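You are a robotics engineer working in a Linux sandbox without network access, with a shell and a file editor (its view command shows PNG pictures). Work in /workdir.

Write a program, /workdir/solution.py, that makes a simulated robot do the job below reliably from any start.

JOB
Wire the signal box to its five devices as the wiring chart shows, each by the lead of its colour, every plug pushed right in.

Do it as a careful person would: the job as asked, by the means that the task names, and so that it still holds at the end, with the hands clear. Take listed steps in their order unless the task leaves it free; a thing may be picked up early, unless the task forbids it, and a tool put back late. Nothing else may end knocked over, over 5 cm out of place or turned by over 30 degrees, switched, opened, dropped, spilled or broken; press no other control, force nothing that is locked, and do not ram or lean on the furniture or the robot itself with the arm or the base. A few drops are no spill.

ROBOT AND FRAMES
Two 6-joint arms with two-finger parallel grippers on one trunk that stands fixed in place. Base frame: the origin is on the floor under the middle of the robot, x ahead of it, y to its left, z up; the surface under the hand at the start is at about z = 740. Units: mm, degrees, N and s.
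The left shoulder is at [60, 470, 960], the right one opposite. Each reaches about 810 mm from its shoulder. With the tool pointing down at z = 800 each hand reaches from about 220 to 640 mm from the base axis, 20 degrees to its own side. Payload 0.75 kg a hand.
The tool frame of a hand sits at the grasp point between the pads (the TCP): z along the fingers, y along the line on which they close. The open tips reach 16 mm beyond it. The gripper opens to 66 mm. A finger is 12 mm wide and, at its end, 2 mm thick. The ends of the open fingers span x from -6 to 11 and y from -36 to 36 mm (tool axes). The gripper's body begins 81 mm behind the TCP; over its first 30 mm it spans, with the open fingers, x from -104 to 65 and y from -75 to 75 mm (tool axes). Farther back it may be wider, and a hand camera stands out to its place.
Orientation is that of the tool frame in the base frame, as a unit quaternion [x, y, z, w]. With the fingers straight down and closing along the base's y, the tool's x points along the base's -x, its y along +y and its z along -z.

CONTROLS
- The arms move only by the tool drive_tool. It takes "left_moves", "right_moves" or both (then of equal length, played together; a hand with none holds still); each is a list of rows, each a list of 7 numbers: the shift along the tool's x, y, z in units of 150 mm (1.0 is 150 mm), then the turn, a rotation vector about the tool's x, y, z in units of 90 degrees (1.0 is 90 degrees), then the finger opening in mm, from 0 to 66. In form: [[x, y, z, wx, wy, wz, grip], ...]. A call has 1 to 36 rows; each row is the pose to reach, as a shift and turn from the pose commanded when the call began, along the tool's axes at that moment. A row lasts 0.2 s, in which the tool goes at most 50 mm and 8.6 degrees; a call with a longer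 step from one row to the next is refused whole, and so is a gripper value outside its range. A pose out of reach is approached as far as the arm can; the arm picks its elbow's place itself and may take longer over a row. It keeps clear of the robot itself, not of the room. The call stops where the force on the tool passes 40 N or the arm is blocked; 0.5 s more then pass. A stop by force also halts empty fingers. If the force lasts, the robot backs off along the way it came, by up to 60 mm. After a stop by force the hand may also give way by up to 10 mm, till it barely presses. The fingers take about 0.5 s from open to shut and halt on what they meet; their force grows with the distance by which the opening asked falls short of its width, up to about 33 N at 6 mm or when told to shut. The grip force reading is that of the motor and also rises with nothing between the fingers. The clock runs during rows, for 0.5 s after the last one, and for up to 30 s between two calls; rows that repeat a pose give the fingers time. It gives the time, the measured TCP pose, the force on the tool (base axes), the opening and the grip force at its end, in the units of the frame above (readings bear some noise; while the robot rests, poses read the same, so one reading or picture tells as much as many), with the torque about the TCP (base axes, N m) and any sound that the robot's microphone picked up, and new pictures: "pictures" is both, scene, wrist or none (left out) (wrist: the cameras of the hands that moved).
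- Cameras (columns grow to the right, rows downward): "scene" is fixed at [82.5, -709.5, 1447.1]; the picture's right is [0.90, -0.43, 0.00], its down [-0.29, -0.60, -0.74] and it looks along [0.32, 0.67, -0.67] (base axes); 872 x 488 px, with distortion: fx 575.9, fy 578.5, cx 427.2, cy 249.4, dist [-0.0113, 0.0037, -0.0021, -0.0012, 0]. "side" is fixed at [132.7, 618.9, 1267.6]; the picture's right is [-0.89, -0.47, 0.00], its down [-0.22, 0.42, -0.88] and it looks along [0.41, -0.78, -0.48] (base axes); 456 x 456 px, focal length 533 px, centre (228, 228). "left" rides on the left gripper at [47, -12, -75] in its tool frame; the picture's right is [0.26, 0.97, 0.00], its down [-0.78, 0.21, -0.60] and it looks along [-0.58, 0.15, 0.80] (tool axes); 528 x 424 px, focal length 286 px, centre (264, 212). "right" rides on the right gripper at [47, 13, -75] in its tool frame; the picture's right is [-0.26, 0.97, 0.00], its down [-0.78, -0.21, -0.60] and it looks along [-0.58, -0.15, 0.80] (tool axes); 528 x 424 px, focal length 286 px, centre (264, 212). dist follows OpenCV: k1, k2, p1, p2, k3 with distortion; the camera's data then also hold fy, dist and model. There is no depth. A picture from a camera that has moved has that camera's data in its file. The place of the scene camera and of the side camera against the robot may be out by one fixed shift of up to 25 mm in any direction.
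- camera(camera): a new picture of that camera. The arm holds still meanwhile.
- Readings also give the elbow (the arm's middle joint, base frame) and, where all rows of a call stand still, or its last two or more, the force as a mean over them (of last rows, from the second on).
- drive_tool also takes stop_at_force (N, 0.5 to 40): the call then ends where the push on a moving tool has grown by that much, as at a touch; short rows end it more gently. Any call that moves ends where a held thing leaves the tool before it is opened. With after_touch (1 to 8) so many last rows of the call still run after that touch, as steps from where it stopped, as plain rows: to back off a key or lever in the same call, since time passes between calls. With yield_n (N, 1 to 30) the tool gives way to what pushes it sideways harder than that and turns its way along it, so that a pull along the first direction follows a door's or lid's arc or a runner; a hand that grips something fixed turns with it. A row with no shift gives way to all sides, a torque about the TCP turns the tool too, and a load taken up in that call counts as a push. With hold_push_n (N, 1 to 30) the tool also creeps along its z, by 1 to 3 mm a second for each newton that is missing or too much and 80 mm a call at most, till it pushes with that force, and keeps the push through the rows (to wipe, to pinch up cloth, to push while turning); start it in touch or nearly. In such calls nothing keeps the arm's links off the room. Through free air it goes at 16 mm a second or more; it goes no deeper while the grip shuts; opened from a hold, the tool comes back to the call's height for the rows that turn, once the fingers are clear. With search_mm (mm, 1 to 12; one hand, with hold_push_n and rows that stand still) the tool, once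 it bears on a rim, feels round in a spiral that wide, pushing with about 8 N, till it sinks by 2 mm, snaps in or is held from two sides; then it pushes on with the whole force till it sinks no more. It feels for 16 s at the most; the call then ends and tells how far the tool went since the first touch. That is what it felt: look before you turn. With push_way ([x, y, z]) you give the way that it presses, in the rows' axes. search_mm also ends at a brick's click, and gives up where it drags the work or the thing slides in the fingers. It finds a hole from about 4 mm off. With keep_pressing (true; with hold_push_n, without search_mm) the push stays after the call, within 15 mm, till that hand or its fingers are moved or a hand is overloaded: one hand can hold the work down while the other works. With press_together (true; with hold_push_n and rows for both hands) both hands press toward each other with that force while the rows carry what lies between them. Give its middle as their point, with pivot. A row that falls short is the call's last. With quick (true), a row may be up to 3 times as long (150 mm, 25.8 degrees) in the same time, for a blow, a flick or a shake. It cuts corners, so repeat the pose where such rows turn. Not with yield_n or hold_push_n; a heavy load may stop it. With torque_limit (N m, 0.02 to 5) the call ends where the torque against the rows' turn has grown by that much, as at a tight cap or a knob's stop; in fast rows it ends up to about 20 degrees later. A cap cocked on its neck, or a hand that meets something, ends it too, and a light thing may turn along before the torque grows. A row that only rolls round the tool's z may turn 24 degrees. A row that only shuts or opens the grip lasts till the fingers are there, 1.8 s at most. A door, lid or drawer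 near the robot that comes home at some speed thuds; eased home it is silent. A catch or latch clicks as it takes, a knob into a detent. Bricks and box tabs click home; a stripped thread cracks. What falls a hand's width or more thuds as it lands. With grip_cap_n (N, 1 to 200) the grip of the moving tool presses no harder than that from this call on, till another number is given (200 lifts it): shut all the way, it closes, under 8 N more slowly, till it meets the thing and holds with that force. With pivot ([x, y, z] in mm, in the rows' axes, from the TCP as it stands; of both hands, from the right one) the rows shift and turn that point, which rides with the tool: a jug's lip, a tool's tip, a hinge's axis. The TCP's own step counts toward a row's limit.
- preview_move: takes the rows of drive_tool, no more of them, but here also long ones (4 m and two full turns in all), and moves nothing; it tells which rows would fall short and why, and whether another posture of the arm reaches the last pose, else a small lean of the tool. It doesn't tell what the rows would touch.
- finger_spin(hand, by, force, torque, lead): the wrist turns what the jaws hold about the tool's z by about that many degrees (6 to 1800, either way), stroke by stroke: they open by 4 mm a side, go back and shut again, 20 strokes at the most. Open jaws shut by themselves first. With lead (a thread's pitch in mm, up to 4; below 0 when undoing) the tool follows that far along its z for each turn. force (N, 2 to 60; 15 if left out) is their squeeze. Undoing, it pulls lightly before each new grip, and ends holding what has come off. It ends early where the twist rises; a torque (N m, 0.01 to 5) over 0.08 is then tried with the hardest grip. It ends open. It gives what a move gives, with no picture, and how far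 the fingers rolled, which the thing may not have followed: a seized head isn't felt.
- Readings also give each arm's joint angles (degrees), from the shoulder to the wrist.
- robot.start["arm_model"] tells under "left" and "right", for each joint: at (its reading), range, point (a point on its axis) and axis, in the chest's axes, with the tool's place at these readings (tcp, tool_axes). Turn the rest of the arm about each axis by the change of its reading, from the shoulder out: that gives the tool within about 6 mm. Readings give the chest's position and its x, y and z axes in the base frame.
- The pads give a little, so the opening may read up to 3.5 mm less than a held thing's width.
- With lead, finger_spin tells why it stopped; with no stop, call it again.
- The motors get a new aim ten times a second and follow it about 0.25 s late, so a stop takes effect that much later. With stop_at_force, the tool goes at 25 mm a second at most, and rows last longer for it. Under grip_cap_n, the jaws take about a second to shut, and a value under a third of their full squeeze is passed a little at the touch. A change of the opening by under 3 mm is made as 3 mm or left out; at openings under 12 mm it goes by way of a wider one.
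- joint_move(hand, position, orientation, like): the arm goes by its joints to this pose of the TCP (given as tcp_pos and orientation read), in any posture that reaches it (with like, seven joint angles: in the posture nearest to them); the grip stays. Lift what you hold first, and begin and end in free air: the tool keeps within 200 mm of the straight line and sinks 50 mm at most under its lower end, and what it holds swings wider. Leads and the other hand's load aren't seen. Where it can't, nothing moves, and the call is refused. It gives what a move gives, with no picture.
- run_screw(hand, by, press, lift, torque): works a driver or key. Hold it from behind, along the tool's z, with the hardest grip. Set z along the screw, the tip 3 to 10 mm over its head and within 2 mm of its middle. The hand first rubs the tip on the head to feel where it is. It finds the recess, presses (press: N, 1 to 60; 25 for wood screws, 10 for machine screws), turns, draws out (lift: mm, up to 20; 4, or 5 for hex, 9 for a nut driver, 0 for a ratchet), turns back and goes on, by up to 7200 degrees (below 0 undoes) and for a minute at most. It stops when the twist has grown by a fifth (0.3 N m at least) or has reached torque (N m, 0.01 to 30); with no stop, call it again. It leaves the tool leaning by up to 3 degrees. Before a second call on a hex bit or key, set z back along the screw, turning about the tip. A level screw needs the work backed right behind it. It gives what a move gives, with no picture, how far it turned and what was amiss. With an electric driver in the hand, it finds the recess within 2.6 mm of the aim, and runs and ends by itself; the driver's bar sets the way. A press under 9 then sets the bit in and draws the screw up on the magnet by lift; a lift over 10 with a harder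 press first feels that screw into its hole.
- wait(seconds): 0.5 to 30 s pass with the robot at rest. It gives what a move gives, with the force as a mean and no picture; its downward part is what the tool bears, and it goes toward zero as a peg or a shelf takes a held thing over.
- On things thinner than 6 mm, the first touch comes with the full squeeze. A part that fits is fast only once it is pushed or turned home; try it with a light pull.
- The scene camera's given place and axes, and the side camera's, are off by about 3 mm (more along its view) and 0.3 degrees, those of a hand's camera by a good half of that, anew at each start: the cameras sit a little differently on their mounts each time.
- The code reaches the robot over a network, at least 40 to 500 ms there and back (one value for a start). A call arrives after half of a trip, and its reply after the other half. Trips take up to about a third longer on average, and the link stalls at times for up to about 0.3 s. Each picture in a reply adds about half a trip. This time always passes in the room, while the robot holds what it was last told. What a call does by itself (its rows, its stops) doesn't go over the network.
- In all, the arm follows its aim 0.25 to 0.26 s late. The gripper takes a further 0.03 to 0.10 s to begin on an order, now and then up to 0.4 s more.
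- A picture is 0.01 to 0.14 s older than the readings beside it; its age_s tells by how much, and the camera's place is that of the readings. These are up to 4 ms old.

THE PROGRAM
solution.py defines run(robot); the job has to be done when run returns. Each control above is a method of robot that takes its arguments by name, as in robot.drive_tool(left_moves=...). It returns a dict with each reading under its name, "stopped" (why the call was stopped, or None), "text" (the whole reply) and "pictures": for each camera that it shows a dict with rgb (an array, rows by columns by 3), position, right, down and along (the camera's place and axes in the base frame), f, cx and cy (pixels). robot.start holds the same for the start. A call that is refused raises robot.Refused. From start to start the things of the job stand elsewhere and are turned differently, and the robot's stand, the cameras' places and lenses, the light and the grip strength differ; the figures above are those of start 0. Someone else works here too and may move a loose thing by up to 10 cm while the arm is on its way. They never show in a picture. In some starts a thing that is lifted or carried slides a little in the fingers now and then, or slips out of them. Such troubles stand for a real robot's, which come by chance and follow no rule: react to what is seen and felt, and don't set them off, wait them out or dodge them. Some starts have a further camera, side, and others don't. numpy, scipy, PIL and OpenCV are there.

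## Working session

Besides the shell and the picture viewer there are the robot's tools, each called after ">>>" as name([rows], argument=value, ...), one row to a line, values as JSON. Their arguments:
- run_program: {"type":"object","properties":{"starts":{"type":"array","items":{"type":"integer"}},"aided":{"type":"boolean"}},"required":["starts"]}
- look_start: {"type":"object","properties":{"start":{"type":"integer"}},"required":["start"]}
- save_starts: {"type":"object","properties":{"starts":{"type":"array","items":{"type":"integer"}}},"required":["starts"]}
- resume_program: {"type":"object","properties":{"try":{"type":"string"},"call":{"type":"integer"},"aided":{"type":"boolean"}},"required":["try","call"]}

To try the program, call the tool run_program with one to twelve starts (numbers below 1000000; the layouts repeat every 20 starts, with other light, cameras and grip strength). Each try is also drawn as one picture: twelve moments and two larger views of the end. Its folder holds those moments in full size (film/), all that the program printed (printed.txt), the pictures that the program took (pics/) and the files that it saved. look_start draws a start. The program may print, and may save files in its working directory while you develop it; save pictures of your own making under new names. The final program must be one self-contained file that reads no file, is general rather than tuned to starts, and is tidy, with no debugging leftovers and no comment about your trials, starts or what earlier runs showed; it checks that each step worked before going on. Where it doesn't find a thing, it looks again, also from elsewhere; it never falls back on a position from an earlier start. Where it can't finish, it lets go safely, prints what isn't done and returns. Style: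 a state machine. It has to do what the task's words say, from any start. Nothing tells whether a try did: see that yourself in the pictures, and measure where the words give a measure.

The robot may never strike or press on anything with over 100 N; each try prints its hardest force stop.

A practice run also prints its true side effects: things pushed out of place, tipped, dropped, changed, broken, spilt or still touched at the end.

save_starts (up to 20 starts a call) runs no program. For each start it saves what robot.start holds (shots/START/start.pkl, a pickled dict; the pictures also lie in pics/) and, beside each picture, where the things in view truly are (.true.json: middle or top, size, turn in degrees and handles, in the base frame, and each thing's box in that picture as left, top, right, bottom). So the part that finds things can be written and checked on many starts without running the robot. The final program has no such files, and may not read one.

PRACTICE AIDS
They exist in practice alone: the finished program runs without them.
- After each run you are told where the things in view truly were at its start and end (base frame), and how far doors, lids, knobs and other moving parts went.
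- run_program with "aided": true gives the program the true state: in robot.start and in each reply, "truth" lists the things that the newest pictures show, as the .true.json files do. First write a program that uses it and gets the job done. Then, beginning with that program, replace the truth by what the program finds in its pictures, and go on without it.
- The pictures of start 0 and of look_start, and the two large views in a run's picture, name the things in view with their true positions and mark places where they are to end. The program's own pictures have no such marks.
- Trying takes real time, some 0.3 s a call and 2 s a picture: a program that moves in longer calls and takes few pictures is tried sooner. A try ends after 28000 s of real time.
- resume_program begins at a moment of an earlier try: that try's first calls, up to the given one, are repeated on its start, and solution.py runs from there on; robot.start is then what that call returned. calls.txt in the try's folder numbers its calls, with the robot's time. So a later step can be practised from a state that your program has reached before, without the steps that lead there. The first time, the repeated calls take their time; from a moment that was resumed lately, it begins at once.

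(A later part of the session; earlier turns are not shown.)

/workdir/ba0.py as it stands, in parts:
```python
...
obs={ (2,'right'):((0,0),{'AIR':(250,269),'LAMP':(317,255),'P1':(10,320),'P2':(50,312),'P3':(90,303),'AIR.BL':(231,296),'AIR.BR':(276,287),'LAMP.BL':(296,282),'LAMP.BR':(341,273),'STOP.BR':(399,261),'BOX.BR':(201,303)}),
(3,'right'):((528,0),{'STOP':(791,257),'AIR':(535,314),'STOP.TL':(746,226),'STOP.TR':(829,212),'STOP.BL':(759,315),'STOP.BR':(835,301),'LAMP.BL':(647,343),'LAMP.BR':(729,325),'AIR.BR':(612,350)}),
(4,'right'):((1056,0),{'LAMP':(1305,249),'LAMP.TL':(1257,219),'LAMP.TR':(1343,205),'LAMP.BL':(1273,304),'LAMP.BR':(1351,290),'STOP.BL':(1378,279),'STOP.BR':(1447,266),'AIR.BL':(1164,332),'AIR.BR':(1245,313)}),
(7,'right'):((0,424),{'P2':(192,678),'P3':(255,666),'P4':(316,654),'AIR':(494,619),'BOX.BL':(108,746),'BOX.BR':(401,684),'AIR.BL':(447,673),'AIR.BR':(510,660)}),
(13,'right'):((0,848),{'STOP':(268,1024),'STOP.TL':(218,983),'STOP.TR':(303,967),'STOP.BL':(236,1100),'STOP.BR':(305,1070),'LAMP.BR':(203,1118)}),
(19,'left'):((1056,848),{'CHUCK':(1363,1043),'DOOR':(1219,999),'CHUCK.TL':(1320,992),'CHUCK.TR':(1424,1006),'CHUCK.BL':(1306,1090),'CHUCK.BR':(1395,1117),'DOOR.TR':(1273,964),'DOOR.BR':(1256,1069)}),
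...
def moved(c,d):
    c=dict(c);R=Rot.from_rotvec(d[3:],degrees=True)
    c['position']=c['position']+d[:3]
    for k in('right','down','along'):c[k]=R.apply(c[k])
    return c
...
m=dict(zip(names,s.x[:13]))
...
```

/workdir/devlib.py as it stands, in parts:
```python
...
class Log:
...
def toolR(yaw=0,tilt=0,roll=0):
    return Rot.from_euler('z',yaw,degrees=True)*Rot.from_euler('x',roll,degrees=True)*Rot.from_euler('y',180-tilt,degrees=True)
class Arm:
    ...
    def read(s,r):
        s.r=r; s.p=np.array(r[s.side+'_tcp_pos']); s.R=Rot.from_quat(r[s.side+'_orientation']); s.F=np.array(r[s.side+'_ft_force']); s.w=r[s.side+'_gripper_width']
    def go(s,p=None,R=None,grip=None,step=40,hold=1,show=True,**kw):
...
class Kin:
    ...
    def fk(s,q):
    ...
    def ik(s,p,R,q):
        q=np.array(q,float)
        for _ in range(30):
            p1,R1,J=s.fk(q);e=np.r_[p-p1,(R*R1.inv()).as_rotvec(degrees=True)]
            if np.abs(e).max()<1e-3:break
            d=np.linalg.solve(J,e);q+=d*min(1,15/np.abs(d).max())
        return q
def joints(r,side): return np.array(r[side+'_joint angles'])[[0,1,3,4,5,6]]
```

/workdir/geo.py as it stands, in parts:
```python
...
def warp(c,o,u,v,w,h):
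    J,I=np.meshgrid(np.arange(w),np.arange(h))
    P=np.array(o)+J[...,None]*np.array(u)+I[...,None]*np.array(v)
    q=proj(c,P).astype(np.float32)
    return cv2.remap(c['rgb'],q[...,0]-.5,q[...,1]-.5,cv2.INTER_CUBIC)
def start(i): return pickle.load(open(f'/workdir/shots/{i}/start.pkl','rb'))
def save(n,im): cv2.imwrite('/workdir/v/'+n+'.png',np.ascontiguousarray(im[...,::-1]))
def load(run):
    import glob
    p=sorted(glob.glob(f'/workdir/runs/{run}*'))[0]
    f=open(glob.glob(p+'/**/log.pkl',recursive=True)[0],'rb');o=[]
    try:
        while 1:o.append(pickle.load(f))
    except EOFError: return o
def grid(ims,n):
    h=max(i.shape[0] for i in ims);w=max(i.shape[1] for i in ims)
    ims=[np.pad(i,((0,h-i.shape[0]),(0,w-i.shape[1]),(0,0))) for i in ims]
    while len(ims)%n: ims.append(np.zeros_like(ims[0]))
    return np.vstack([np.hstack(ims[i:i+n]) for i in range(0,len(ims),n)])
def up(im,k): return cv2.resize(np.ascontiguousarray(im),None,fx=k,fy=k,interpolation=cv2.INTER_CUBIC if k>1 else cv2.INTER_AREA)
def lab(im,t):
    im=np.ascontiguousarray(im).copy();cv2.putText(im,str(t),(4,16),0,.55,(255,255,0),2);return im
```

```bash
cd /workdir; sed -e 's/ rd \[[^]]*\]//' -e 's/ q \[[^]]*\]//' runs/003_start0/printed.txt | tr -s ' ' | head -88
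```

```text
0 cmd [3. 0. 0. 0. 0. 0.] err [-0.2 -0.33 -0.71 0.38 0.4 -0.18] tau [-0.01 -0.82 -0.64 -0.14 -0.1 -0.04]
0 cmd [2.5 0. 0. 0. 0. 0. ] err [ 0.26 -0.28 -0.59 -0.17 0.2 0.15] tau [ 0.19 -1.11 -1.47 -0.14 -0.39 0. ]
0 cmd [2. 0. 0. 0. 0. 0.] err [ 0.27 -0.28 -0.47 0.01 0.08 0.15] tau [ 0.34 -0.81 -1.18 -0.09 -0.33 -0.02]
0 cmd [1.5 0. 0. 0. 0. 0. ] err [ 0.16 -0.28 -0.39 0.5 -0. -0.35] tau [ 0.32 -0.66 -0.74 -0.09 -0.21 -0.05]
0 cmd [1. 0. 0. 0. 0. 0.] err [ 0.26 -0.26 -0.31 -0.22 0.01 0.29] tau [ 0.09 -1.11 -1.35 -0.11 -0.26 0.04]
0 cmd [0.5 0. 0. 0. 0. 0. ] err [ 0.06 -0.2 -0.39 0.46 0.14 -0.49] tau [ 0.37 -0.99 -1.11 -0.11 -0.28 -0.05]
0 cmd [0. 0. 0. 0. 0. 0.] err [ 0.36 -0.26 -0.23 -0.06 0.03 0.1 ] tau [-0.2 -1.03 -0.94 -0.12 -0.16 0.04]
0 cmd [-0.5 0. 0. 0. 0. 0. ] err [ 0.03 -0.22 -0.25 -0.16 0.03 0.17] tau [ 0.19 -0.59 -0.34 0.02 -0.02 0. ]
0 cmd [-1. 0. 0. 0. 0. 0.] err [ 0.15 -0.26 -0.25 0.43 0.05 -0.21] tau [ 0.1 -0.35 0.11 0.05 0.1 0.02]
0 cmd [-3. 0. 0. 0. 0. 0.] err [ 0.16 -0.33 -0.09 -0.03 -0.13 0.2 ] tau [ 0.06 -0.58 0.05 0.06 0.23 0.04]
0 cmd [-2.5 0. 0. 0. 0. 0. ] err [-0.32 -0.22 -0.24 0.89 0.02 -0.76] tau [-0.52 -0.12 0.62 -0.05 0.38 0. ]
0 cmd [-2. 0. 0. 0. 0. 0.] err [-0.16 -0.26 -0.2 0.38 0.03 -0.3 ] tau [-0.2 -0.58 -0.33 -0.04 -0.03 0.04]
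0 cmd [-1.5 0. 0. 0. 0. 0. ] err [-0.15 -0.21 -0.23 0.16 -0.01 0.05] tau [-0.58 -0.65 -0.52 -0.17 -0.03 0.01]
0 cmd [-1. 0. 0. 0. 0. 0.] err [-0.17 -0.15 -0.23 0.5 0.02 -0.32] tau [-0.28 0.32 1.36 0.08 0.6 -0.01]
0 cmd [-0.5 0. 0. 0. 0. 0. ] err [-0.1 -0.17 -0.19 0.25 -0.02 0.1 ] tau [-0.07 -0.04 0.18 0.04 -0.01 -0. ]
0 cmd [0. 0. 0. 0. 0. 0.] err [ 0.01 -0.08 -0.27 -0.21 0.15 0.57] tau [ 0.05 -0.45 -0.54 -0.03 -0.22 0. ]
0 cmd [0.5 0. 0. 0. 0. 0. ] err [-0.05 -0.18 -0.18 0.65 0.06 -0.46] tau [ 0.19 0.41 1.5 0.19 0.49 -0.03]
1 cmd [0. 3. 0. 0. 0. 0.] err [ 0.42 -0.44 -0.3 -0.22 0.27 0.5 ] tau [ 0.53 -0.49 0.41 0.13 0.24 -0.01]
1 cmd [0. 2.5 0. 0. 0. 0. ] err [ 0.33 0.06 -0.22 -0.18 0.07 0.42] tau [ 0.35 -0.4 -0.94 0.03 -0.31 0.06]
1 cmd [0. 2. 0. 0. 0. 0.] err [ 0.24 0.53 -0.18 0.18 -0.02 -0.05] tau [-0.14 0.41 0.61 0.04 0.12 0. ]
1 cmd [0. 1.5 0. 0. 0. 0. ] err [ 0.23 1.07 -0.29 0.14 0.13 -0.07] tau [-0.04 0.9 0.26 0.02 -0.25 -0.02]
1 cmd [0. 1. 0. 0. 0. 0.] err [ 0.27 1.55 -0.29 0.12 0.18 0.1 ] tau [ 0.4 0.83 -0.64 0.02 -0.69 -0.01]
1 cmd [0. 0.5 0. 0. 0. 0. ] err [ 0.16 1.49 -0.19 0.52 0.04 -0.36] tau [ 0.68 0.85 -0.98 0.05 -0.91 0.01]
1 cmd [0. 0. 0. 0. 0. 0.] err [ 0.08 1.41 -0.23 0.49 0.1 -0.64] tau [ 0.4 1.25 -0.62 0.03 -0.8 0. ]
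1 cmd [ 0. -0.5 0. 0. 0. 0. ] err [ 0.13 1.41 -0.23 0.29 0.18 -0.28] tau [ 0.38 0.85 -1.19 -0.01 -0.92 0.02]
1 cmd [ 0. -1. 0. 0. 0. 0.] err [ 0.09 1.55 -0.29 0.95 0.23 -1.01] tau [ 0.04 1.31 -0.15 0.03 -0.55 0.02]
1 cmd [ 0. -3. 0. 0. 0. 0.] err [ 0.07 1.39 -0.1 0.09 -0.07 0.02] tau [ 0.47 0.01 -2.26 -0.13 -1.12 0.04]
1 cmd [ 0. -2.5 0. 0. 0. 0. ] err [ 0.05 0.87 -0.12 0.13 -0.05 -0.04] tau [ 0.2 0.48 -0.68 0. -0.65 0.01]
1 cmd [ 0. -2. 0. 0. 0. 0.] err [ 0.1 0.34 -0.05 0.03 -0.02 0.32] tau [ 0.21 0.41 -0.01 0.08 -0.28 0.02]
1 cmd [ 0. -1.5 0. 0. 0. 0. ] err [ 0.11 -0.12 -0.11 -0.29 0.03 0.56] tau [ 0.07 -0.87 -1.85 -0.15 -0.6 0.04]
1 cmd [ 0. -1. 0. 0. 0. 0.] err [ 0.09 -0.67 0.02 0.17 -0.02 0.21] tau [-0.6 -0.54 0.23 -0.08 0.25 0.01]
1 cmd [ 0. -0.5 0. 0. 0. 0. ] err [ 0.14 -0.8 -0.03 0.27 0.1 -0.27] tau [ 0.2 -0.94 -0.41 -0.04 0.15 -0.02]
1 cmd [0. 0. 0. 0. 0. 0.] err [ 0.08 -0.74 0.05 0.17 -0.14 -0.23] tau [-0.03 -0.89 -0.57 -0.04 0.05 0.04]
1 cmd [0. 0.5 0. 0. 0. 0. ] err [ 0.07 -0.85 0.04 0.28 -0.13 -0.4 ] tau [ 0.08 -1.11 -0.79 -0.08 -0.02 0.01]
2 cmd [0. 0. 3. 0. 0. 0.] err [ 0.08 -0.38 -0.22 0.37 -0.07 -0.34] tau [ 0.48 -0.82 -1.48 -0.12 -0.62 -0.03]
2 cmd [0. 0. 2.5 0. 0. 0. ] err [ 0.09 -0.36 0.31 0.34 -0.11 -0.29] tau [ 0.3 -0.45 -0.17 0.06 0.04 0.02]
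2 cmd [0. 0. 2. 0. 0. 0.] err [ 0.12 -0.31 0.39 0.43 0.18 -0.44] tau [-0.28 0.45 1.64 0.08 0.77 -0.03]
2 cmd [0. 0. 1.5 0. 0. 0. ] err [ 0.06 -0.33 0.76 0.05 0.05 0.04] tau [-0.49 0.55 1.83 0.12 0.97 0. ]
2 cmd [0. 0. 1. 0. 0. 0.] err [ 0.17 -0.3 0.74 -0.23 0.15 0.63] tau [-0.21 0.66 1.75 0.16 0.92 0. ]
2 cmd [0. 0. 0.5 0. 0. 0. ] err [ 0.08 -0.29 0.26 0.37 0.43 0. ] tau [-0.63 0.77 2.23 0.13 0.93 0.02]
2 cmd [0. 0. 0. 0. 0. 0.] err [ 0.18 -0.27 0.68 -0.05 0.2 0.24] tau [ 0.14 0.7 1.49 0.2 0.66 -0.01]
2 cmd [ 0. 0. -0.5 0. 0. 0. ] err [ 0.1 -0.27 0.52 0.14 0.12 -0.07] tau [-0.47 0.53 2.08 0.19 1.03 0.03]
2 cmd [ 0. 0. -1. 0. 0. 0.] err [ 0.12 -0.28 0.67 0.13 0.03 0.16] tau [-0.46 1.07 2.38 0.2 1.08 0.02]
2 cmd [ 0. 0. -3. 0. 0. 0.] err [ 0.14 -0.28 0.63 0.16 -0.1 0.27] tau [-0.12 0.7 2.03 0.23 0.8 0.01]
2 cmd [ 0. 0. -2.5 0. 0. 0. ] err [ 0.08 -0.3 0.1 0.22 -0.09 0.15] tau [-0.07 0.01 0.55 0.04 0.17 -0.01]
2 cmd [ 0. 0. -2. 0. 0. 0.] err [ 0.21 -0.18 0.07 -0.62 -0.01 0.99] tau [-0.7 -0.38 -0.82 -0.21 -0.23 0.04]
2 cmd [ 0. 0. -1.5 0. 0. 0. ] err [ 0.07 -0.23 -0.15 0.08 -0.08 0.12] tau [-0.21 -0.69 -1.06 -0.14 -0.42 0.02]
2 cmd [ 0. 0. -1. 0. 0. 0.] err [ 0.13 -0.28 -0.47 0. 0.01 0.36] tau [-0.1 -0.46 -0.57 -0.11 -0.3 -0.01]
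2 cmd [ 0. 0. -0.5 0. 0. 0. ] err [ 0.13 -0.21 -0.16 0.09 -0.01 0.41] tau [ 0.1 -0.34 -0.19 0.01 -0.16 0. ]
2 cmd [0. 0. 0. 0. 0. 0.] err [ 0.19 -0.26 -0.39 0.08 0.13 0.48] tau [ 0.21 -0.56 -1.07 -0.11 -0.58 -0.02]
2 cmd [0. 0. 0.5 0. 0. 0. ] err [ 0.14 -0.24 -0.41 0.45 0.18 -0.27] tau [ 0.58 -1.06 -1.52 -0.14 -0.45 -0.05]
3 cmd [0. 0. 0. 6. 0. 0.] err [ 0.15 -0.21 0.09 -0.04 0.07 0.16] tau [-0.28 0.36 0.65 -0.04 0.28 -0.03]
3 cmd [0. 0. 0. 5. 0. 0.] err [ 0.16 -0.26 0.22 0.28 -0.08 0.15] tau [-0.16 0.14 0.67 0.06 0.26 0.01]
3 cmd [0. 0. 0. 4. 0. 0.] err [ 0.24 -0.15 0.08 -0.14 0.1 0.48] tau [-0.19 0.54 0.65 0.07 0.11 0.02]
3 cmd [0. 0. 0. 3. 0. 0.] err [ 0.15 -0.23 0.12 0.49 0.07 -0.02] tau [-0.46 0.3 0.31 -0.01 0.14 0.05]
3 cmd [0. 0. 0. 2. 0. 0.] err [ 0.18 -0.24 0.12 0.23 0.08 -0.06] tau [-0.09 -0.05 0.83 0.14 0.36 0.06]
3 cmd [0. 0. 0. 1. 0. 0.] err [ 0.17 -0.27 0.19 0.56 -0.02 0. ] tau [0.31 0.23 0.76 0.23 0.19 0.04]
3 cmd [0. 0. 0. 0. 0. 0.] err [ 0.16 -0.17 0.03 0.15 0.17 0.34] tau [ 0.28 -0.15 -0.6 -0.03 -0.39 -0.02]
3 cmd [ 0. 0. 0. -1. 0. 0.] err [ 0.2 -0.12 -0.02 0.62 0.21 -0.03] tau [ 0. -0.23 0. 0.06 0.11 0.05]
3 cmd [ 0. 0. 0. -2. 0. 0.] err [ 0.16 -0.19 0.04 0.17 0.13 0.02] tau [ 0.01 -0.62 -1.05 -0.12 -0.23 0.01]
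3 cmd [ 0. 0. 0. -6. 0. 0.] err [ 0.18 -0.18 0.1 0.3 0.07 0.03] tau [-0.14 -0.15 0.19 0.04 0.1 0.03]
3 cmd [ 0. 0. 0. -5. 0. 0.] err [ 0.18 -0.2 0.12 -0.11 0.01 0.17] tau [-0.34 0.12 0.47 -0.06 0.16 -0.04]
3 cmd [ 0. 0. 0. -4. 0. 0.] err [ 0.22 -0.15 0.04 -0.17 0.17 0.26] tau [-0.13 0.45 1.42 0.07 0.51 -0.08]
3 cmd [ 0. 0. 0. -3. 0. 0.] err [ 0.27 -0.16 -0.03 0.32 0.32 -0.31] tau [-0.42 -0.05 0.95 0.06 0.54 0.04]
3 cmd [ 0. 0. 0. -2. 0. 0.] err [ 0.24 -0.19 0.05 -0.35 0.16 0.61] tau [-0.11 -0.45 -0.45 -0.07 0.02 -0. ]
3 cmd [ 0. 0. 0. -1. 0. 0.] err [ 0.25 -0.17 0.03 -0.15 0.23 0.5 ] tau [-0.13 -0.23 0.67 0.11 0.51 0.05]
3 cmd [0. 0. 0. 0. 0. 0.] err [ 0.26 -0.13 -0.09 -0.1 0.3 0.48] tau [-0.19 0.45 1.68 0.21 0.76 0.05]
3 cmd [0. 0. 0. 1. 0. 0.] err [ 0.24 -0.14 -0.07 0.22 0.22 0.16] tau [ 0.14 -0.04 -0.16 -0.06 -0.04 -0.04]
4 cmd [0. 0. 0. 0. 6. 0.] err [ 0.21 -0.15 -0.05 0.14 -0.22 0.26] tau [ 0.02 -0.29 -0.42 0.01 -0.31 0.04]
4 cmd [0. 0. 0. 0. 5. 0.] err [ 0.19 -0.15 -0.03 0.21 0.23 0.19] tau [-0.15 -0.12 0.14 -0.08 0.27 -0.04]
4 cmd [0. 0. 0. 0. 4. 0.] err [ 0.21 -0.12 -0.06 0.45 0.76 -0.13] tau [-0.41 0.1 0.94 -0.02 0.69 -0.02]
4 cmd [0. 0. 0. 0. 3. 0.] err [ 0.28 -0.1 -0.07 -0. 0.4 0.31] tau [ 0.09 -0.1 0.12 -0.02 0.2 -0.03]
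4 cmd [0. 0. 0. 0. 2. 0.] err [ 0.3 -0.1 -0.12 0.1 0.43 0.43] tau [-0.08 -0.47 -0.56 -0.12 0.03 -0.02]
4 cmd [0. 0. 0. 0. 1. 0.] err [ 0.23 -0.12 -0.08 0.36 0.22 0.04] tau [ 0.09 -0.35 0.12 0. 0.3 -0.01]
4 cmd [0. 0. 0. 0. 0. 0.] err [ 0.18 -0.12 -0.12 0.75 0.9 -0.49] tau [-0.17 0.43 1.42 0.11 0.79 -0. ]
4 cmd [ 0. 0. 0. 0. -1. 0.] err [ 0.27 -0.09 -0.13 -0.19 0.44 0.5 ] tau [-0.39 -0.28 -0.7 -0.14 -0.08 0.02]
4 cmd [ 0. 0. 0. 0. -2. 0.] err [ 0.25 -0.09 -0.13 0.1 0.45 0.32] tau [-0.09 -0.51 -0.64 -0.15 -0.04 -0.03]
4 cmd [ 0. 0. 0. 0. -6. 0.] err [ 0.3 -0.11 -0.1 0.14 0.46 0.04] tau [-0.25 -0.16 0.36 0.01 0.39 0.03]
4 cmd [ 0. 0. 0. 0. -5. 0.] err [ 0.28 -0.09 -0.14 -0.04 0.28 0.36] tau [-0.4 0.11 0.58 0.02 0.21 0.01]
4 cmd [ 0. 0. 0. 0. -4. 0.] err [ 0.23 -0.1 -0.1 -0.13 -0.4 0.33] tau [ 0.07 -0.74 -0.7 -0.04 -0.3 0.01]
4 cmd [ 0. 0. 0. 0. -3. 0.] err [ 0.26 -0.11 -0.11 0.25 -0.04 0.02] tau [ 0.13 0.31 1.02 0.12 0.28 -0.01]
4 cmd [ 0. 0. 0. 0. -2. 0.] err [ 0.21 -0.1 -0.14 0.16 -0.51 0.18] tau [-0.18 -0.47 -0.68 -0.06 -0.33 0.03]
4 cmd [ 0. 0. 0. 0. -1. 0.] err [ 0.2 -0.05 -0.19 0.45 -0.33 -0.05] tau [ 0.22 -0.07 0.49 0.11 0.09 0.01]
4 cmd [0. 0. 0. 0. 0. 0.] err [ 0.14 -0.07 -0.1 0.11 -0.41 0.23] tau [-0.47 -0.35 -0.59 -0.15 -0.27 0.01]
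4 cmd [0. 0. 0. 0. 1. 0.] err [ 0.23 -0.04 -0.1 -0.52 -0.2 0.93] tau [ 0.05 -0.17 -0.4 0. -0.29 0.02]
5 cmd [0. 0. 0. 0. 0. 6.] err [ 0.18 -0.04 -0.12 -0. 0.3 -0.14] tau [-0.06 0.09 0.38 0.03 0.35 -0.01]
5 cmd [0. 0. 0. 0. 0. 5.] err [ 0.15 -0.05 -0.13 0.18 0.14 0.36] tau [-0.02 -0.33 0.01 -0.05 0.25 -0.01]
5 cmd [0. 0. 0. 0. 0. 4.] err [ 0.15 -0.06 -0.1 0.27 0.07 -0.1 ] tau [ 0.2 -0.06 0.34 0.07 0.19 0. ]
```

```bash
cd /workdir; cat > fitk.py <<'E'
from geo import *
from devlib import *
np.set_printoptions(precision=2,suppress=True,linewidth=200)
A=[];b=[]
for run in ('002','003'):
    L=load(run);K=Kin(L[0][2],'right')
    cp=np.array(L[0][2]['right_tcp_pos']);cR=Rot.from_quat(L[0][2]['right_orientation'])
    for n,kw,r in L[1:]:
        if 'right_moves' not in kw: continue
        w=np.array(kw['right_moves'][-1]);cp=cp+cR.apply(w[:3]*150);cR=cR*Rot.from_rotvec(w[3:6]*90,degrees=True)
        q=joints(r,'right');qc=K.ik(cp,cR,q);p,R,J=K.fk(q);qm=K.ik(np.array(r['right_tcp_pos']),Rot.from_quat(r['right_orientation']),q)
        e=qm-qc
        Jm=J.copy();Jm[:3]*=57.3/1000
        G=np.linalg.inv(Jm).T
        if run=='002':print(q,'err',e,'fk',p-r['right_tcp_pos'],r['right_ft_force'])
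        A.append(np.hstack([G[:3]*np.radians(e),G[:3]]));b.append(r['right_ft_force'])
A=np.vstack(A);b=np.concatenate(b);x=np.linalg.lstsq(A,b,rcond=None)[0];print(x,np.std(A@x-b),np.std(b))
print(K.pt,K.ax,K.at,K.tcp)
E
python3 fitk.py
```

```text
[ 32.   -2.2 116.5 -13.2  49.3  38.9] err [-0.05  0.08 -0.26  0.72  0.01 -0.69] fk [-0.06 -0.15  0.06] [3.0, 2.7, 2.2]
[  7.6  12.7 128.  -20.    9.6  26.4] err [ 0.19 -0.61 -0.43  4.11  0.26 -3.89] fk [-0.16 -0.07 -0.39] [0.9, 1.0, 3.1]
[ 19.4  14.5 125.2 -38.7  14.7  55. ] err [-0.13 -0.88  0.38  2.38 -0.09 -2.13] fk [ 0.01 -0.17  0.04] [-5.0, -3.1, 1.5]
[ 31.5  19.2 117.5 -42.1  22.4  67.9] err [ 0.01 -0.76  0.59  0.54 -0.19 -0.45] fk [-0.46 -0.08 -0.38] [-4.4, -4.3, 1.2]
[ 42.9  27.6 102.2 -38.3  33.1  72. ] err [-0.15 -0.73  0.51  0.11 -0.07 -0.38] fk [-0.09  0.02 -0.18] [-5.3, -5.7, 0.9]
[ 48.9  35.6  87.5 -34.7  41.5  72.2] err [-0.35 -0.44  0.29  0.04 -0.19 -0.36] fk [0.19 0.01 0.04] [-5.1, -7.7, 0.9]
[ 54.3  47.3  65.5 -30.8  52.8  70.2] err [-0.5  -0.2   0.38 -0.13 -0.41 -0.18] fk [ 0.18 -0.08  0.41] [-6.9, -8.2, 1.5]
[ 49.4  42.6  87.5 -38.4  37.7  77.3] err [ 0.12  2.01 -0.33  0.07  0.18 -0.12] fk [-0.08  0.21 -0.38] [5.8, 7.7, -4.0]
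[ 49.3  42.5  87.6 -38.3  37.5  77.2] err [ 0.08  1.94 -0.22  0.07  0.05  0.  ] fk [ 0.29  0.19 -0.09] [3.5, 3.6, -5.1]
[ 49.3  42.4  87.6 -38.4  37.5  77.2] err [ 0.11  1.93 -0.26 -0.11  0.08  0.16] fk [0.38 0.09 0.44] [2.9, 2.3, -4.3]
[ 51.   36.1  90.5 -36.9  41.1  76.4] err [-0.15  2.17 -0.69 -0.58  0.03  0.45] fk [-0.34 -0.21  0.06] [5.2, 5.6, -4.4]
[ 19.4  25.  118.3 -53.9  24.2  89.8] err [ 0.34  1.32 -0.44  1.    0.09 -0.57] fk [ 0.15 -0.01  0.05] [6.8, 3.2, -5.3]
[ 19.4  26.1 118.4 -60.1  22.5  96.4] err [ 0.33 -0.71 -0.48  1.31  0.25 -0.98] fk [-0.06  0.35  0.08] [0.5, 1.7, 3.1]
[ 15.2   2.3 126.9 -18.   23.5  30. ] err [ 0.14  1.26 -0.33  0.68 -0.25 -0.32] fk [-0.07  0.22  0.01] [7.0, 1.3, -3.4]
[ 22.2 -31.1 135.3 -14.4  48.6  29.3] err [-0.09  0.62 -0.61  0.2   0.   -0.07] fk [ 0.01 -0.17  0.07] [6.5, 1.9, 1.5]
[26.32 62.05 81.63  3.31 -1.79 -5.73 -1.61 -0.31 -0.11  2.09 -0.09  1.95] 1.2262891794597277 2.2221025076279584
[[  60.  -470.   912. ]
 [  60.  -470.   960. ]
 [ 110.4 -429.1 1258.9]
 [ 264.7 -304.1 1282.7]
 [ 341.9 -241.6 1294.6]
 [ 341.4 -242.2 1189.9]] [[ 0.    0.    1.  ]
 [-0.63  0.78  0.  ]
 [-0.63  0.78  0.  ]
 [ 0.77  0.63  0.12]
 [-0.63  0.78 -0.  ]
 [-0.   -0.01 -1.  ]] [39.02  1.03 82.13 -0.09 97.25 39.3 ] [ 341.  -242.7 1094.9]
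```

```bash
cd /workdir; cat >> devlib.py <<'E'
BAND=np.array([.2,1.15,.55,0,.4,0])
class Arm2(Arm):
    def __init__(s,robot,side):
        super().__init__(robot,side); s.K=Kin(robot.start,side); s.off=np.array([0,.3,0,0,0,0.])
    def q(s): return s.K.ik(s.p,s.R,joints(s.r,s.side))
    def fine(s,p,R,tol=1.,n=3,**kw):
        p=np.array(p,float)
        for i in range(n):
            q=s.q();qt=s.K.ik(p,R,q);d=qt-q
            if i and np.linalg.norm(s.p-p)<tol and (R*s.R.inv()).magnitude()<.012: break
            qc=qt-s.off+BAND*np.sign(d)*(np.abs(d)>.05)
            cp,cR,_=s.K.fk(qc); s.go(cp,cR,show=False,hold=2,**kw)
        s.show(p,R)
    def show(s,p=None,R=None):
        print('%d t=%.1f p'%(s.robot.n-1,s.r['time']),s.p,'err',None if p is None else (s.p-p).round(1),None if R is None else (s.R*R.inv()).as_rotvec(degrees=True).round(1),'c-p',(s.cp-s.p).round(1),'F',s.F,'w',s.w,s.r[s.side+'_gripper_force'],s.r['stopped'])
    def look(s,name,near,pictures='wrist'):
        r=s.robot.camera(camera=s.side) if pictures=='wrist' else s.go(pictures=pictures,show=False)
        t=[t for t in r.get('truth',[]) if t['name']==name]
        if not t: print('not seen',r.keys()); return None
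        t=min(t,key=lambda t:np.linalg.norm(np.array(t['centre'])-near))
        print('   truth',s.robot.n-1,t['centre'],'yaw',t['yaw']+90,'tilt',t['tilt'],t['foot_top_z'])
        return t
E
cat > e3.py <<'E'
def run(robot):
    robot=Log(robot); np.set_printoptions(precision=2,suppress=True,linewidth=200)
    L=Arm2(robot,'left');A=Arm2(robot,'right')
    L.go([330,330,1000],toolR(0,20),pictures='none',show=False)
    R=toolR(25,20);c=np.array([421,-122,748.]);u=np.array([np.cos(.436),np.sin(.436),0])
    g=c-u*16
    A.go(g+[0,0,100],R,grip=40,pictures='none')
    print(robot.preview_move(right_moves=[[0,0,0.1,0,0,0,40]])['text'])
    A.fine(g+[0,0,55],R,pictures='none');A.look('orange plug',c)
    for z in (35,25,20,16,12,8,4):
        A.fine(g+[0,0,z],R,n=1,pictures='none');A.look('orange plug',c)
E
cat devlib.py e3.py > solution.py
```

```text
(no output)
```

>>> run_program(starts=[0], aided=true)

```text
start 0: the program ran to its end; ended at 18 s after 21 calls; force stops 0; side effects: none; picture: runs/004_start0/film.png
truly, at the start (base frame, mm): green lead middle [378.0, 211.0, 743.0]; green plug middle [511.0, 234.0, 748.0], turned -94.0 degrees; green plug middle [506.0, 168.0, 748.0], turned -94.0 degrees; yellow lead middle [345.0, 32.0, 743.0]; yellow plug middle [479.0, 43.0, 748.0], turned -100.0 degrees; yellow plug middle [468.0, -22.0, 748.0], turned -100.0 degrees; blue lead middle [311.0, -230.0, 746.0]; blue plug middle [444.0, -255.0, 748.0], turned -113.0 degrees; blue plug middle [417.0, -314.0, 748.0], turned -113.0 degrees; orange lead middle [316.0, -207.0, 744.0]; orange plug middle [421.0, -122.0, 748.0], turned -65.0 degrees; orange plug middle [449.0, -186.0, 748.0], turned -64.0 degrees; red lead middle [367.0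, -372.0, 743.0]; red plug middle [500.0, -392.0, 748.0], turned -113.0 degrees; red plug middle [475.0, -453.0, 748.0], turned -113.0 degrees
truly, at the end (base frame, mm): green lead middle [378.0, 211.0, 743.0]; green plug middle [511.0, 234.0, 748.0], turned -94.0 degrees; green plug middle [506.0, 168.0, 748.0], turned -94.0 degrees; yellow lead middle [345.0, 32.0, 743.0]; yellow plug middle [479.0, 43.0, 748.0], turned -100.0 degrees; yellow plug middle [468.0, -22.0, 748.0], turned -100.0 degrees; blue lead middle [311.0, -230.0, 746.0]; blue plug middle [444.0, -255.0, 748.0], turned -113.0 degrees; blue plug middle [417.0, -314.0, 748.0], turned -113.0 degrees; orange lead middle [316.0, -207.0, 744.0]; orange plug middle [421.0, -122.0, 748.0], turned -65.0 degrees; orange plug middle [449.0, -186.0, 748.0], turned -64.0 degrees; red lead middle [367.0, -372.0, 743.0]; red plug middle [500.0, -392.0, 748.0], turned -113.0 degrees; red plug middle [475.0, -453.0, 748.0], turned -113.0 degrees; wiring chart middle [764.0, -113.0, 908.0], turned -93.0 degrees
2 right t=4.4 cmd [ 406.5 -128.8  848. ] err [1.7 0.4 4. ] [-0.2 -0.1 -0.4] F [-2.5 -1.8  2.1] w 40.0 0.0 None
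every row is in reach
6 t=8.3 p [ 406.4 -129.   801.3] err [-0.1 -0.2 -1.7] [-0.2  0.1 -0.1] c-p [ 2.   0.3 11.6] F [ 5.7  7.  -2.8] w 40.0 0.1 None
   truth 7 [421.0, -122.0, 748.0] yaw 25.0 tilt 90 [740.0, 756.0]
8 t=9.7 p [ 406.1 -129.2  780.9] err [-0.4 -0.4 -2.1] [-0.1  0.1 -0.1] c-p [-3.4 -3.2 -7.3] F [1.2 2.1 3.2] w 40.0 0.2 None
   truth 9 [421.0, -122.0, 748.0] yaw 25.0 tilt 90 [740.0, 756.0]
10 t=11.0 p [ 406.4 -130.   770.1] err [-0.1 -1.2 -2.9] [-0.3  0.  -0.2] c-p [-1.2  0.4 -3.9] F [-2.8 -2.5  2.8] w 40.0 0.0 None
   truth 11 [421.0, -122.0, 748.0] yaw 25.0 tilt 90 [740.0, 756.0]
12 t=12.3 p [ 407.  -127.7  767.3] err [ 0.5  1.1 -0.7] [ 0.1 -0.   0.4] c-p [ 0.8  0.9 -3.6] F [-4.9 -5.   2. ] w 40.0 0.1 None
   truth 13 [421.0, -122.0, 748.0] yaw 25.0 tilt 90 [740.0, 756.0]
14 t=13.7 p [ 405.2 -129.9  760.7] err [-1.3 -1.1 -3.3] [-0.2  0.2  0.4] c-p [-2.8 -2.8 -6. ] F [1.7 2.7 1.8] w 40.0 0.0 None
   truth 15 [421.0, -122.0, 748.0] yaw 25.0 tilt 90 [740.0, 756.0]
16 t=15.0 p [ 406.7 -128.9  757.8] err [ 0.2 -0.1 -2.2] [-0.1  0.   0.3] c-p [-0.2  3.3 -2.1] F [-4.8 -4.8  2.8] w 40.0 0.1 None
   truth 17 [421.0, -122.0, 748.0] yaw 25.0 tilt 90 [740.0, 756.0]
18 t=16.4 p [ 406.9 -128.1  757.1] err [0.4 0.7 1.1] [ 0.  -0.1  0.3] c-p [-1.9 -1.7 -7.9] F [-6.5 -6.  10.9] w 40.2 0.8 None
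   truth 19 [421.0, -122.0, 748.0] yaw 25.0 tilt 90 [740.0, 756.0]
20 t=17.7 p [ 407.2 -128.1  757. ] err [0.7 0.7 5. ] [ 0.1 -0.2 -0.1] c-p [ -5.   -4.7 -14.3] F [-7.4 -3.3 21.7] w 40.0 0.2 None
   truth 21 [421.0, -122.0, 748.0] yaw 25.0 tilt 90 [740.0, 756.0]
```

```bash
cd /workdir; cat > show.py <<'E'
import sys
from geo import *
L=load(sys.argv[1]); ims=[]
crop=None;k=1;n=3
for a in sys.argv[2:]:
    if a.startswith('c='): crop=[int(x) for x in a[2:].split(',')];continue
    if a.startswith('k='): k=float(a[2:]);continue
    if a.startswith('n='): n=int(a[2:]);continue
    i,_,cam=a.partition(':');P=L[int(i)][2]['pictures']
    cam=cam or [c for c in P if c in('left','right')][0]
    im=P[cam]['rgb']
    if cam in('left','right'): im=im[::-1,::-1]
    if crop: im=im[crop[1]:crop[3],crop[0]:crop[2]]
    ims.append(lab(up(im,k) if k!=1 else im,a))
save('z',grid(ims,n))
E
python3 show.py 004 7 9 11 15 17 21
```

```text
(no output)
```

View /workdir/v/z.png

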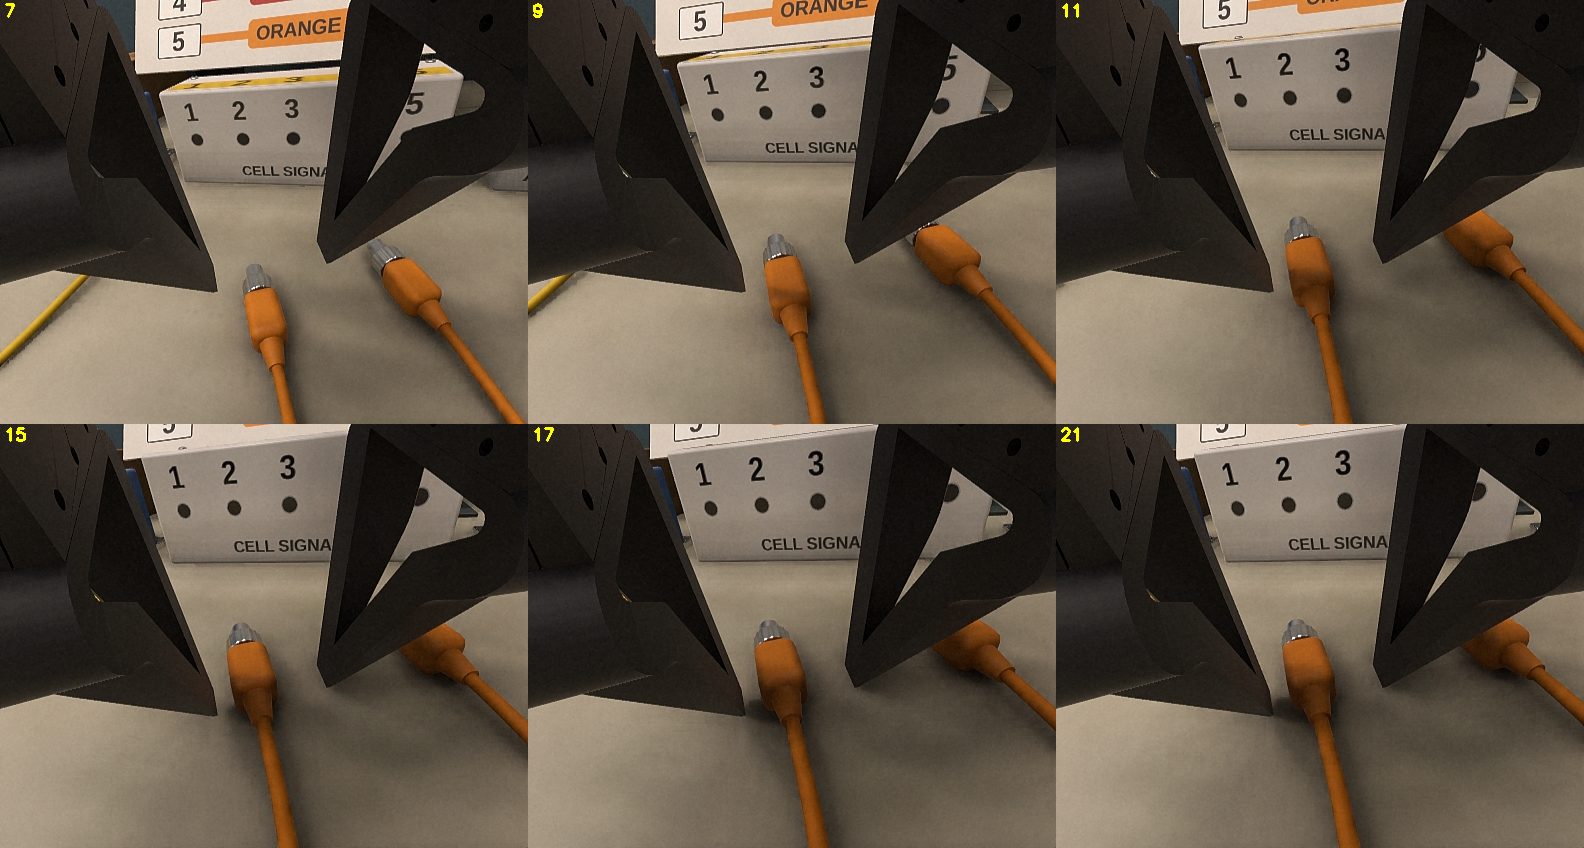

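```bash
cd /workdir; cat > font.py <<'E'
import numpy as np, cv2
def arc(cx, cy, rx, ry, a0, a1):
    a = np.radians(np.linspace(a0, a1, 16))
    return list(zip(cx + rx * np.cos(a), cy + ry * np.sin(a)))
STEM = [(2.85, -1), (2.85, 15)]
FONT = {
    ' ': (5.7, []),
    'A': (14.8, [[(1.6, -1), (7.1, 14), (7.7, 14), (13.1, -1)], [(4, 4.7), (10.8, 4.7)]]),
    'C': (14.8, [arc(7.9, 7.05, 5.55, 6.05, 42, 318)]),
    'D': (14.8, [STEM, [(3, 1.1)] + arc(6.6, 7.05, 5.8, 5.95, -90, 90) + [(3, 13)]]),
    'E': (13.7, [STEM, [(3, 13), (11.3, 13)], [(3, 7.1), (10.7, 7.1)], [(3, 1.1), (11.7, 1.1)]]),
    'G': (15.9, [arc(8.1, 7.05, 5.75, 6.05, 45, 305) + [(13.2, 3), (13.2, 6.3), (9.4, 6.3)]]),
    'H': (14.8, [STEM, [(11.9, -1), (11.9, 15)], [(3, 7.25), (11.9, 7.25)]]),
    'I': (5.7, [STEM]),
    'K': (14.8, [STEM, [(3.5, 5.6), (13.3, 15)], [(6.6, 8), (13.6, -1)]]),
    'L': (12.5, [STEM, [(3, 1.1), (10.8, 1.1)]]),
    'M': (17.1, [[(2.7, -1), (2.7, 14), (3.7, 14), (8.5, .3), (13.4, 14), (14.4, 14), (14.4, -1)]]),
    'N': (14.8, [[(2.7, -1), (2.7, 14), (3.3, 14), (11.5, 0), (12.1, 0), (12.1, 15)]]),
    'O': (15.9, [arc(7.95, 7.05, 5.65, 6.05, 0, 180), arc(7.95, 7.05, 5.65, 6.05, 180, 360)]),
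    'P': (13.7, [STEM, [(3, 6.1)] + arc(7.7, 9.55, 3.8, 3.45, -90, 90) + [(3, 13)]]),
    'R': (14.8, [STEM, [(3, 6.5)] + arc(8.3, 9.75, 3.7, 3.25, -90, 90) + [(3, 13)], [(8.7, 6.2), (13.3, -1)]]),
    'S': (13.7, [arc(6.7, 10.4, 4.2, 2.75, 15, 255) + arc(6.8, 4, 4.6, 3.05, 75, -165)]),
    'T': (12.5, [[(6.25, -1), (6.25, 13)], [(1.4, 13), (11.1, 13)]]),
    'U': (14.8, [[(2.7, 15)] + arc(7.35, 5.4, 4.65, 4.45, 180, 360) + [(12, 15)]]),
    '1': (11.4, [[(2.3, 10.9), (5.9, 13.4), (6.2, 13.4), (6.2, 1)], [(2.4, .9), (9.7, .9)]]),
    '2': (11.4, [arc(5.7, 10.1, 3.3, 3.05, 165, -35) + [(3, 3.4), (1.9, 1.1), (9.5, 1.1)]]),
    '3': (11.4, [arc(5.6, 10.3, 3.25, 2.85, 160, -100), arc(5.6, 4.15, 3.6, 3.2, 100, -165)]),
    '4': (11.4, [[(8.05, -1), (8.05, 14), (7.4, 14), (1.3, 4.3), (1.3, 3.9), (10.1, 3.9)]]),
    '5': (11.4, [[(8.9, 13), (3, 13), (2.5, 7.3)] + arc(5.7, 4.7, 3.65, 3.75, 125, -155)]),
}
def lettering(text, k=12, pad=4):
    """ink picture, k px per font unit; and the middle of each letter"""
    W = sum(FONT[c][0] for c in text)
    im = np.zeros((int((14.1 + 2 * pad) * k), int((W + 2 * pad) * k)), np.uint8)
    x = pad
    for c in text:
        for s in FONT[c][1]:
            for dx in (-.2, .2):
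                p = np.array([((x + dx + a) * k, (pad + 14.1 - b) * k) for a, b in s]) - .5
                cv2.polylines(im, [np.int32(p * 16)], False, 255, int(2.35 * k), cv2.LINE_8, 4)
        x += FONT[c][0]
    im[:int((pad - .1) * k)] = 0; im[int((pad + 14.2) * k):] = 0
    return im
E
python3 -c "
from font import *
from geo import *
exec(open('ba0.py').read().split('ims=[]')[0].replace('print(','(lambda *a:0)('))
ims=[]
for j,((i,cn),_) in enumerate(obs.items()):
    c=moved(L[i][2]['pictures'][cn],s.x[13+6*j:19+6*j])
    if i in (3,4,19,2):
        y={2:m['AIR'],3:m['STOP'],4:m['LAMP'],19:m['CHUCK']}[i]
        ims.append(warp(c,[m['xd'],y+35,770],[0,-.2,0],[0,0,-.2],350,175))
        ims.append(warp(c,[m['xd']+35,y+35,807],[0,-.2,0],[-.2,0,0],350,175))
    if i==7: box=np.vstack([warp(c,[m['xd']+35,-120+70,819],[0,-.2,0],[-.2,0,0],700,175),warp(c,[m['xd'],-120+70,820],[0,-.2,0],[0,0,-.2],700,400)])
t=[255-lettering(w,4) for w in ('CHUCK AIR DOOR','STOP LAMP 12345','CELL SIGNALS')]
t=grid([np.dstack([a]*3) for a in t],1)
save('z',grid([grid(ims,2),box,t],3))
"
```

```text
(no output)
```

View /workdir/v/z.png

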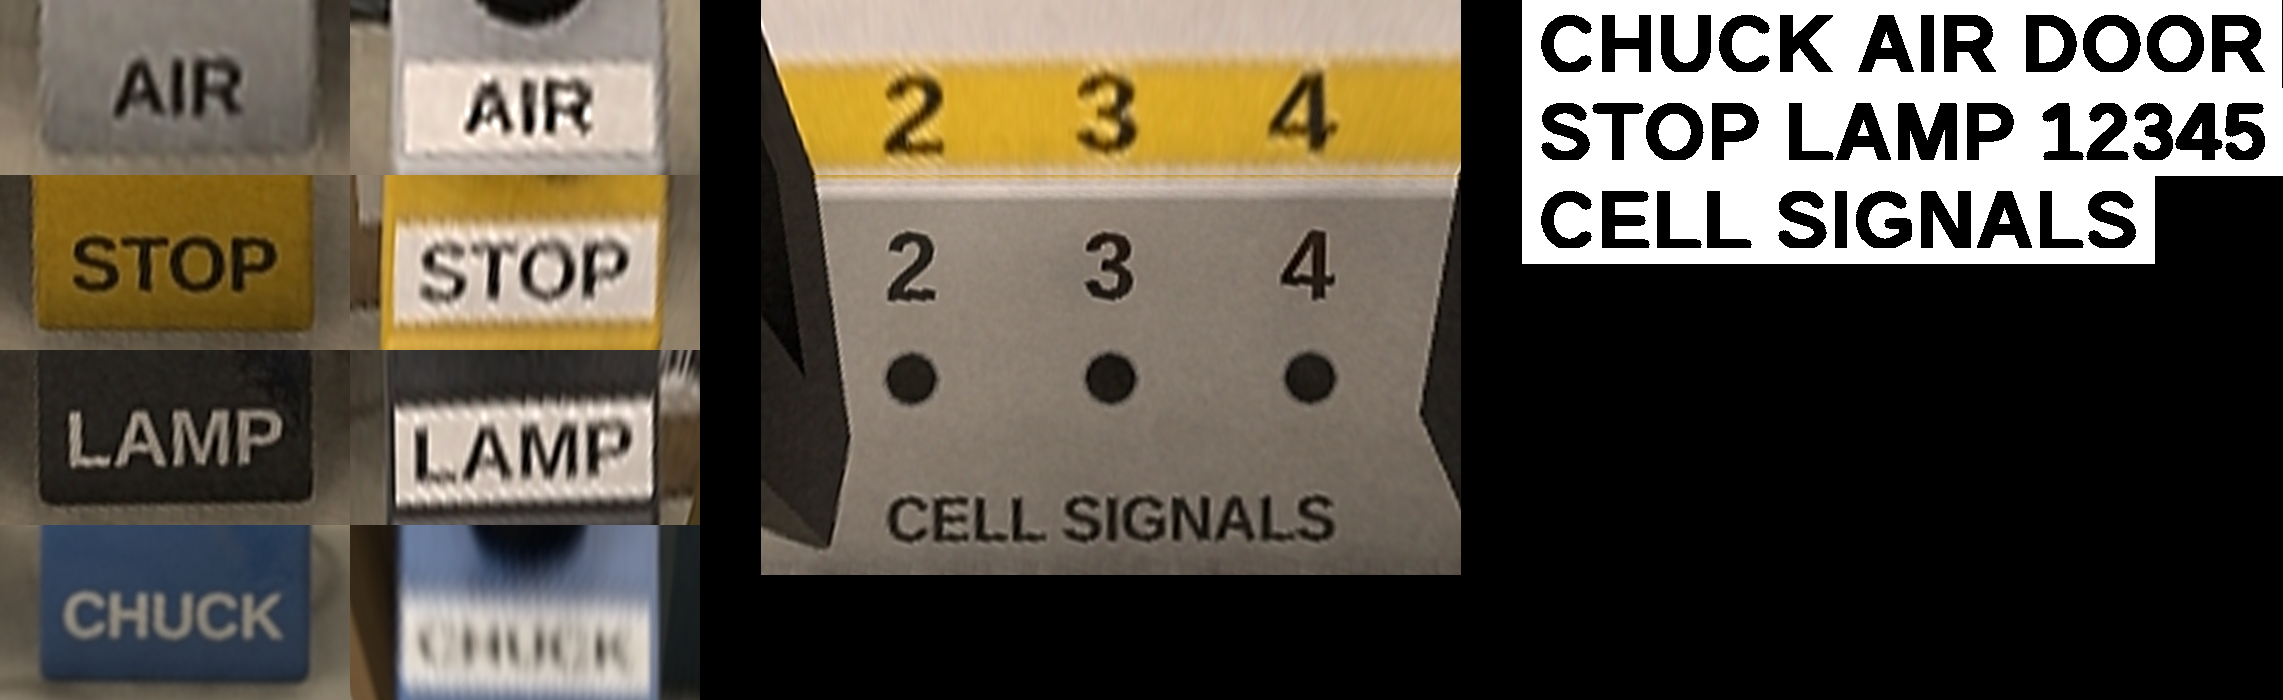

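```bash
cd /workdir; cat > e4.py <<'E'
def run(robot):
    robot=Log(robot); np.set_printoptions(precision=2,suppress=True,linewidth=200)
    L=Arm2(robot,'left');A=Arm2(robot,'right')
    rng=np.random.default_rng(int(robot.start['left_tcp_pos'][1]*10)%1000)
    L.go([330,330,1000],toolR(0,20),pictures='none',show=False)
    A.go([400,-300,950],toolR(0,20),pictures='wrist',show=False)
    for y in list(np.linspace(-440,-60,13))+list(np.linspace(-60,-440,13)):
        z=rng.choice([805,830,870,920]);t=rng.uniform(15,25)
        x=rng.uniform(410,465)
        if y>-110:x=min(x,440)
        A.go([x,y,z],toolR(rng.uniform(-15,15),t),pictures='wrist',show=False)
    A.go([330,-420,1000],toolR(0,20),pictures='none',show=False)
    for y in list(np.linspace(200,40,7))+list(np.linspace(40,200,7)):
        z=rng.choice([805,830,870,920]);t=rng.uniform(15,25)
        L.go([rng.uniform(410,465),y,z],toolR(rng.uniform(-20,5),t),pictures='wrist',show=False)
E
cat devlib.py e4.py > solution.py
```

```text
(no output)
```

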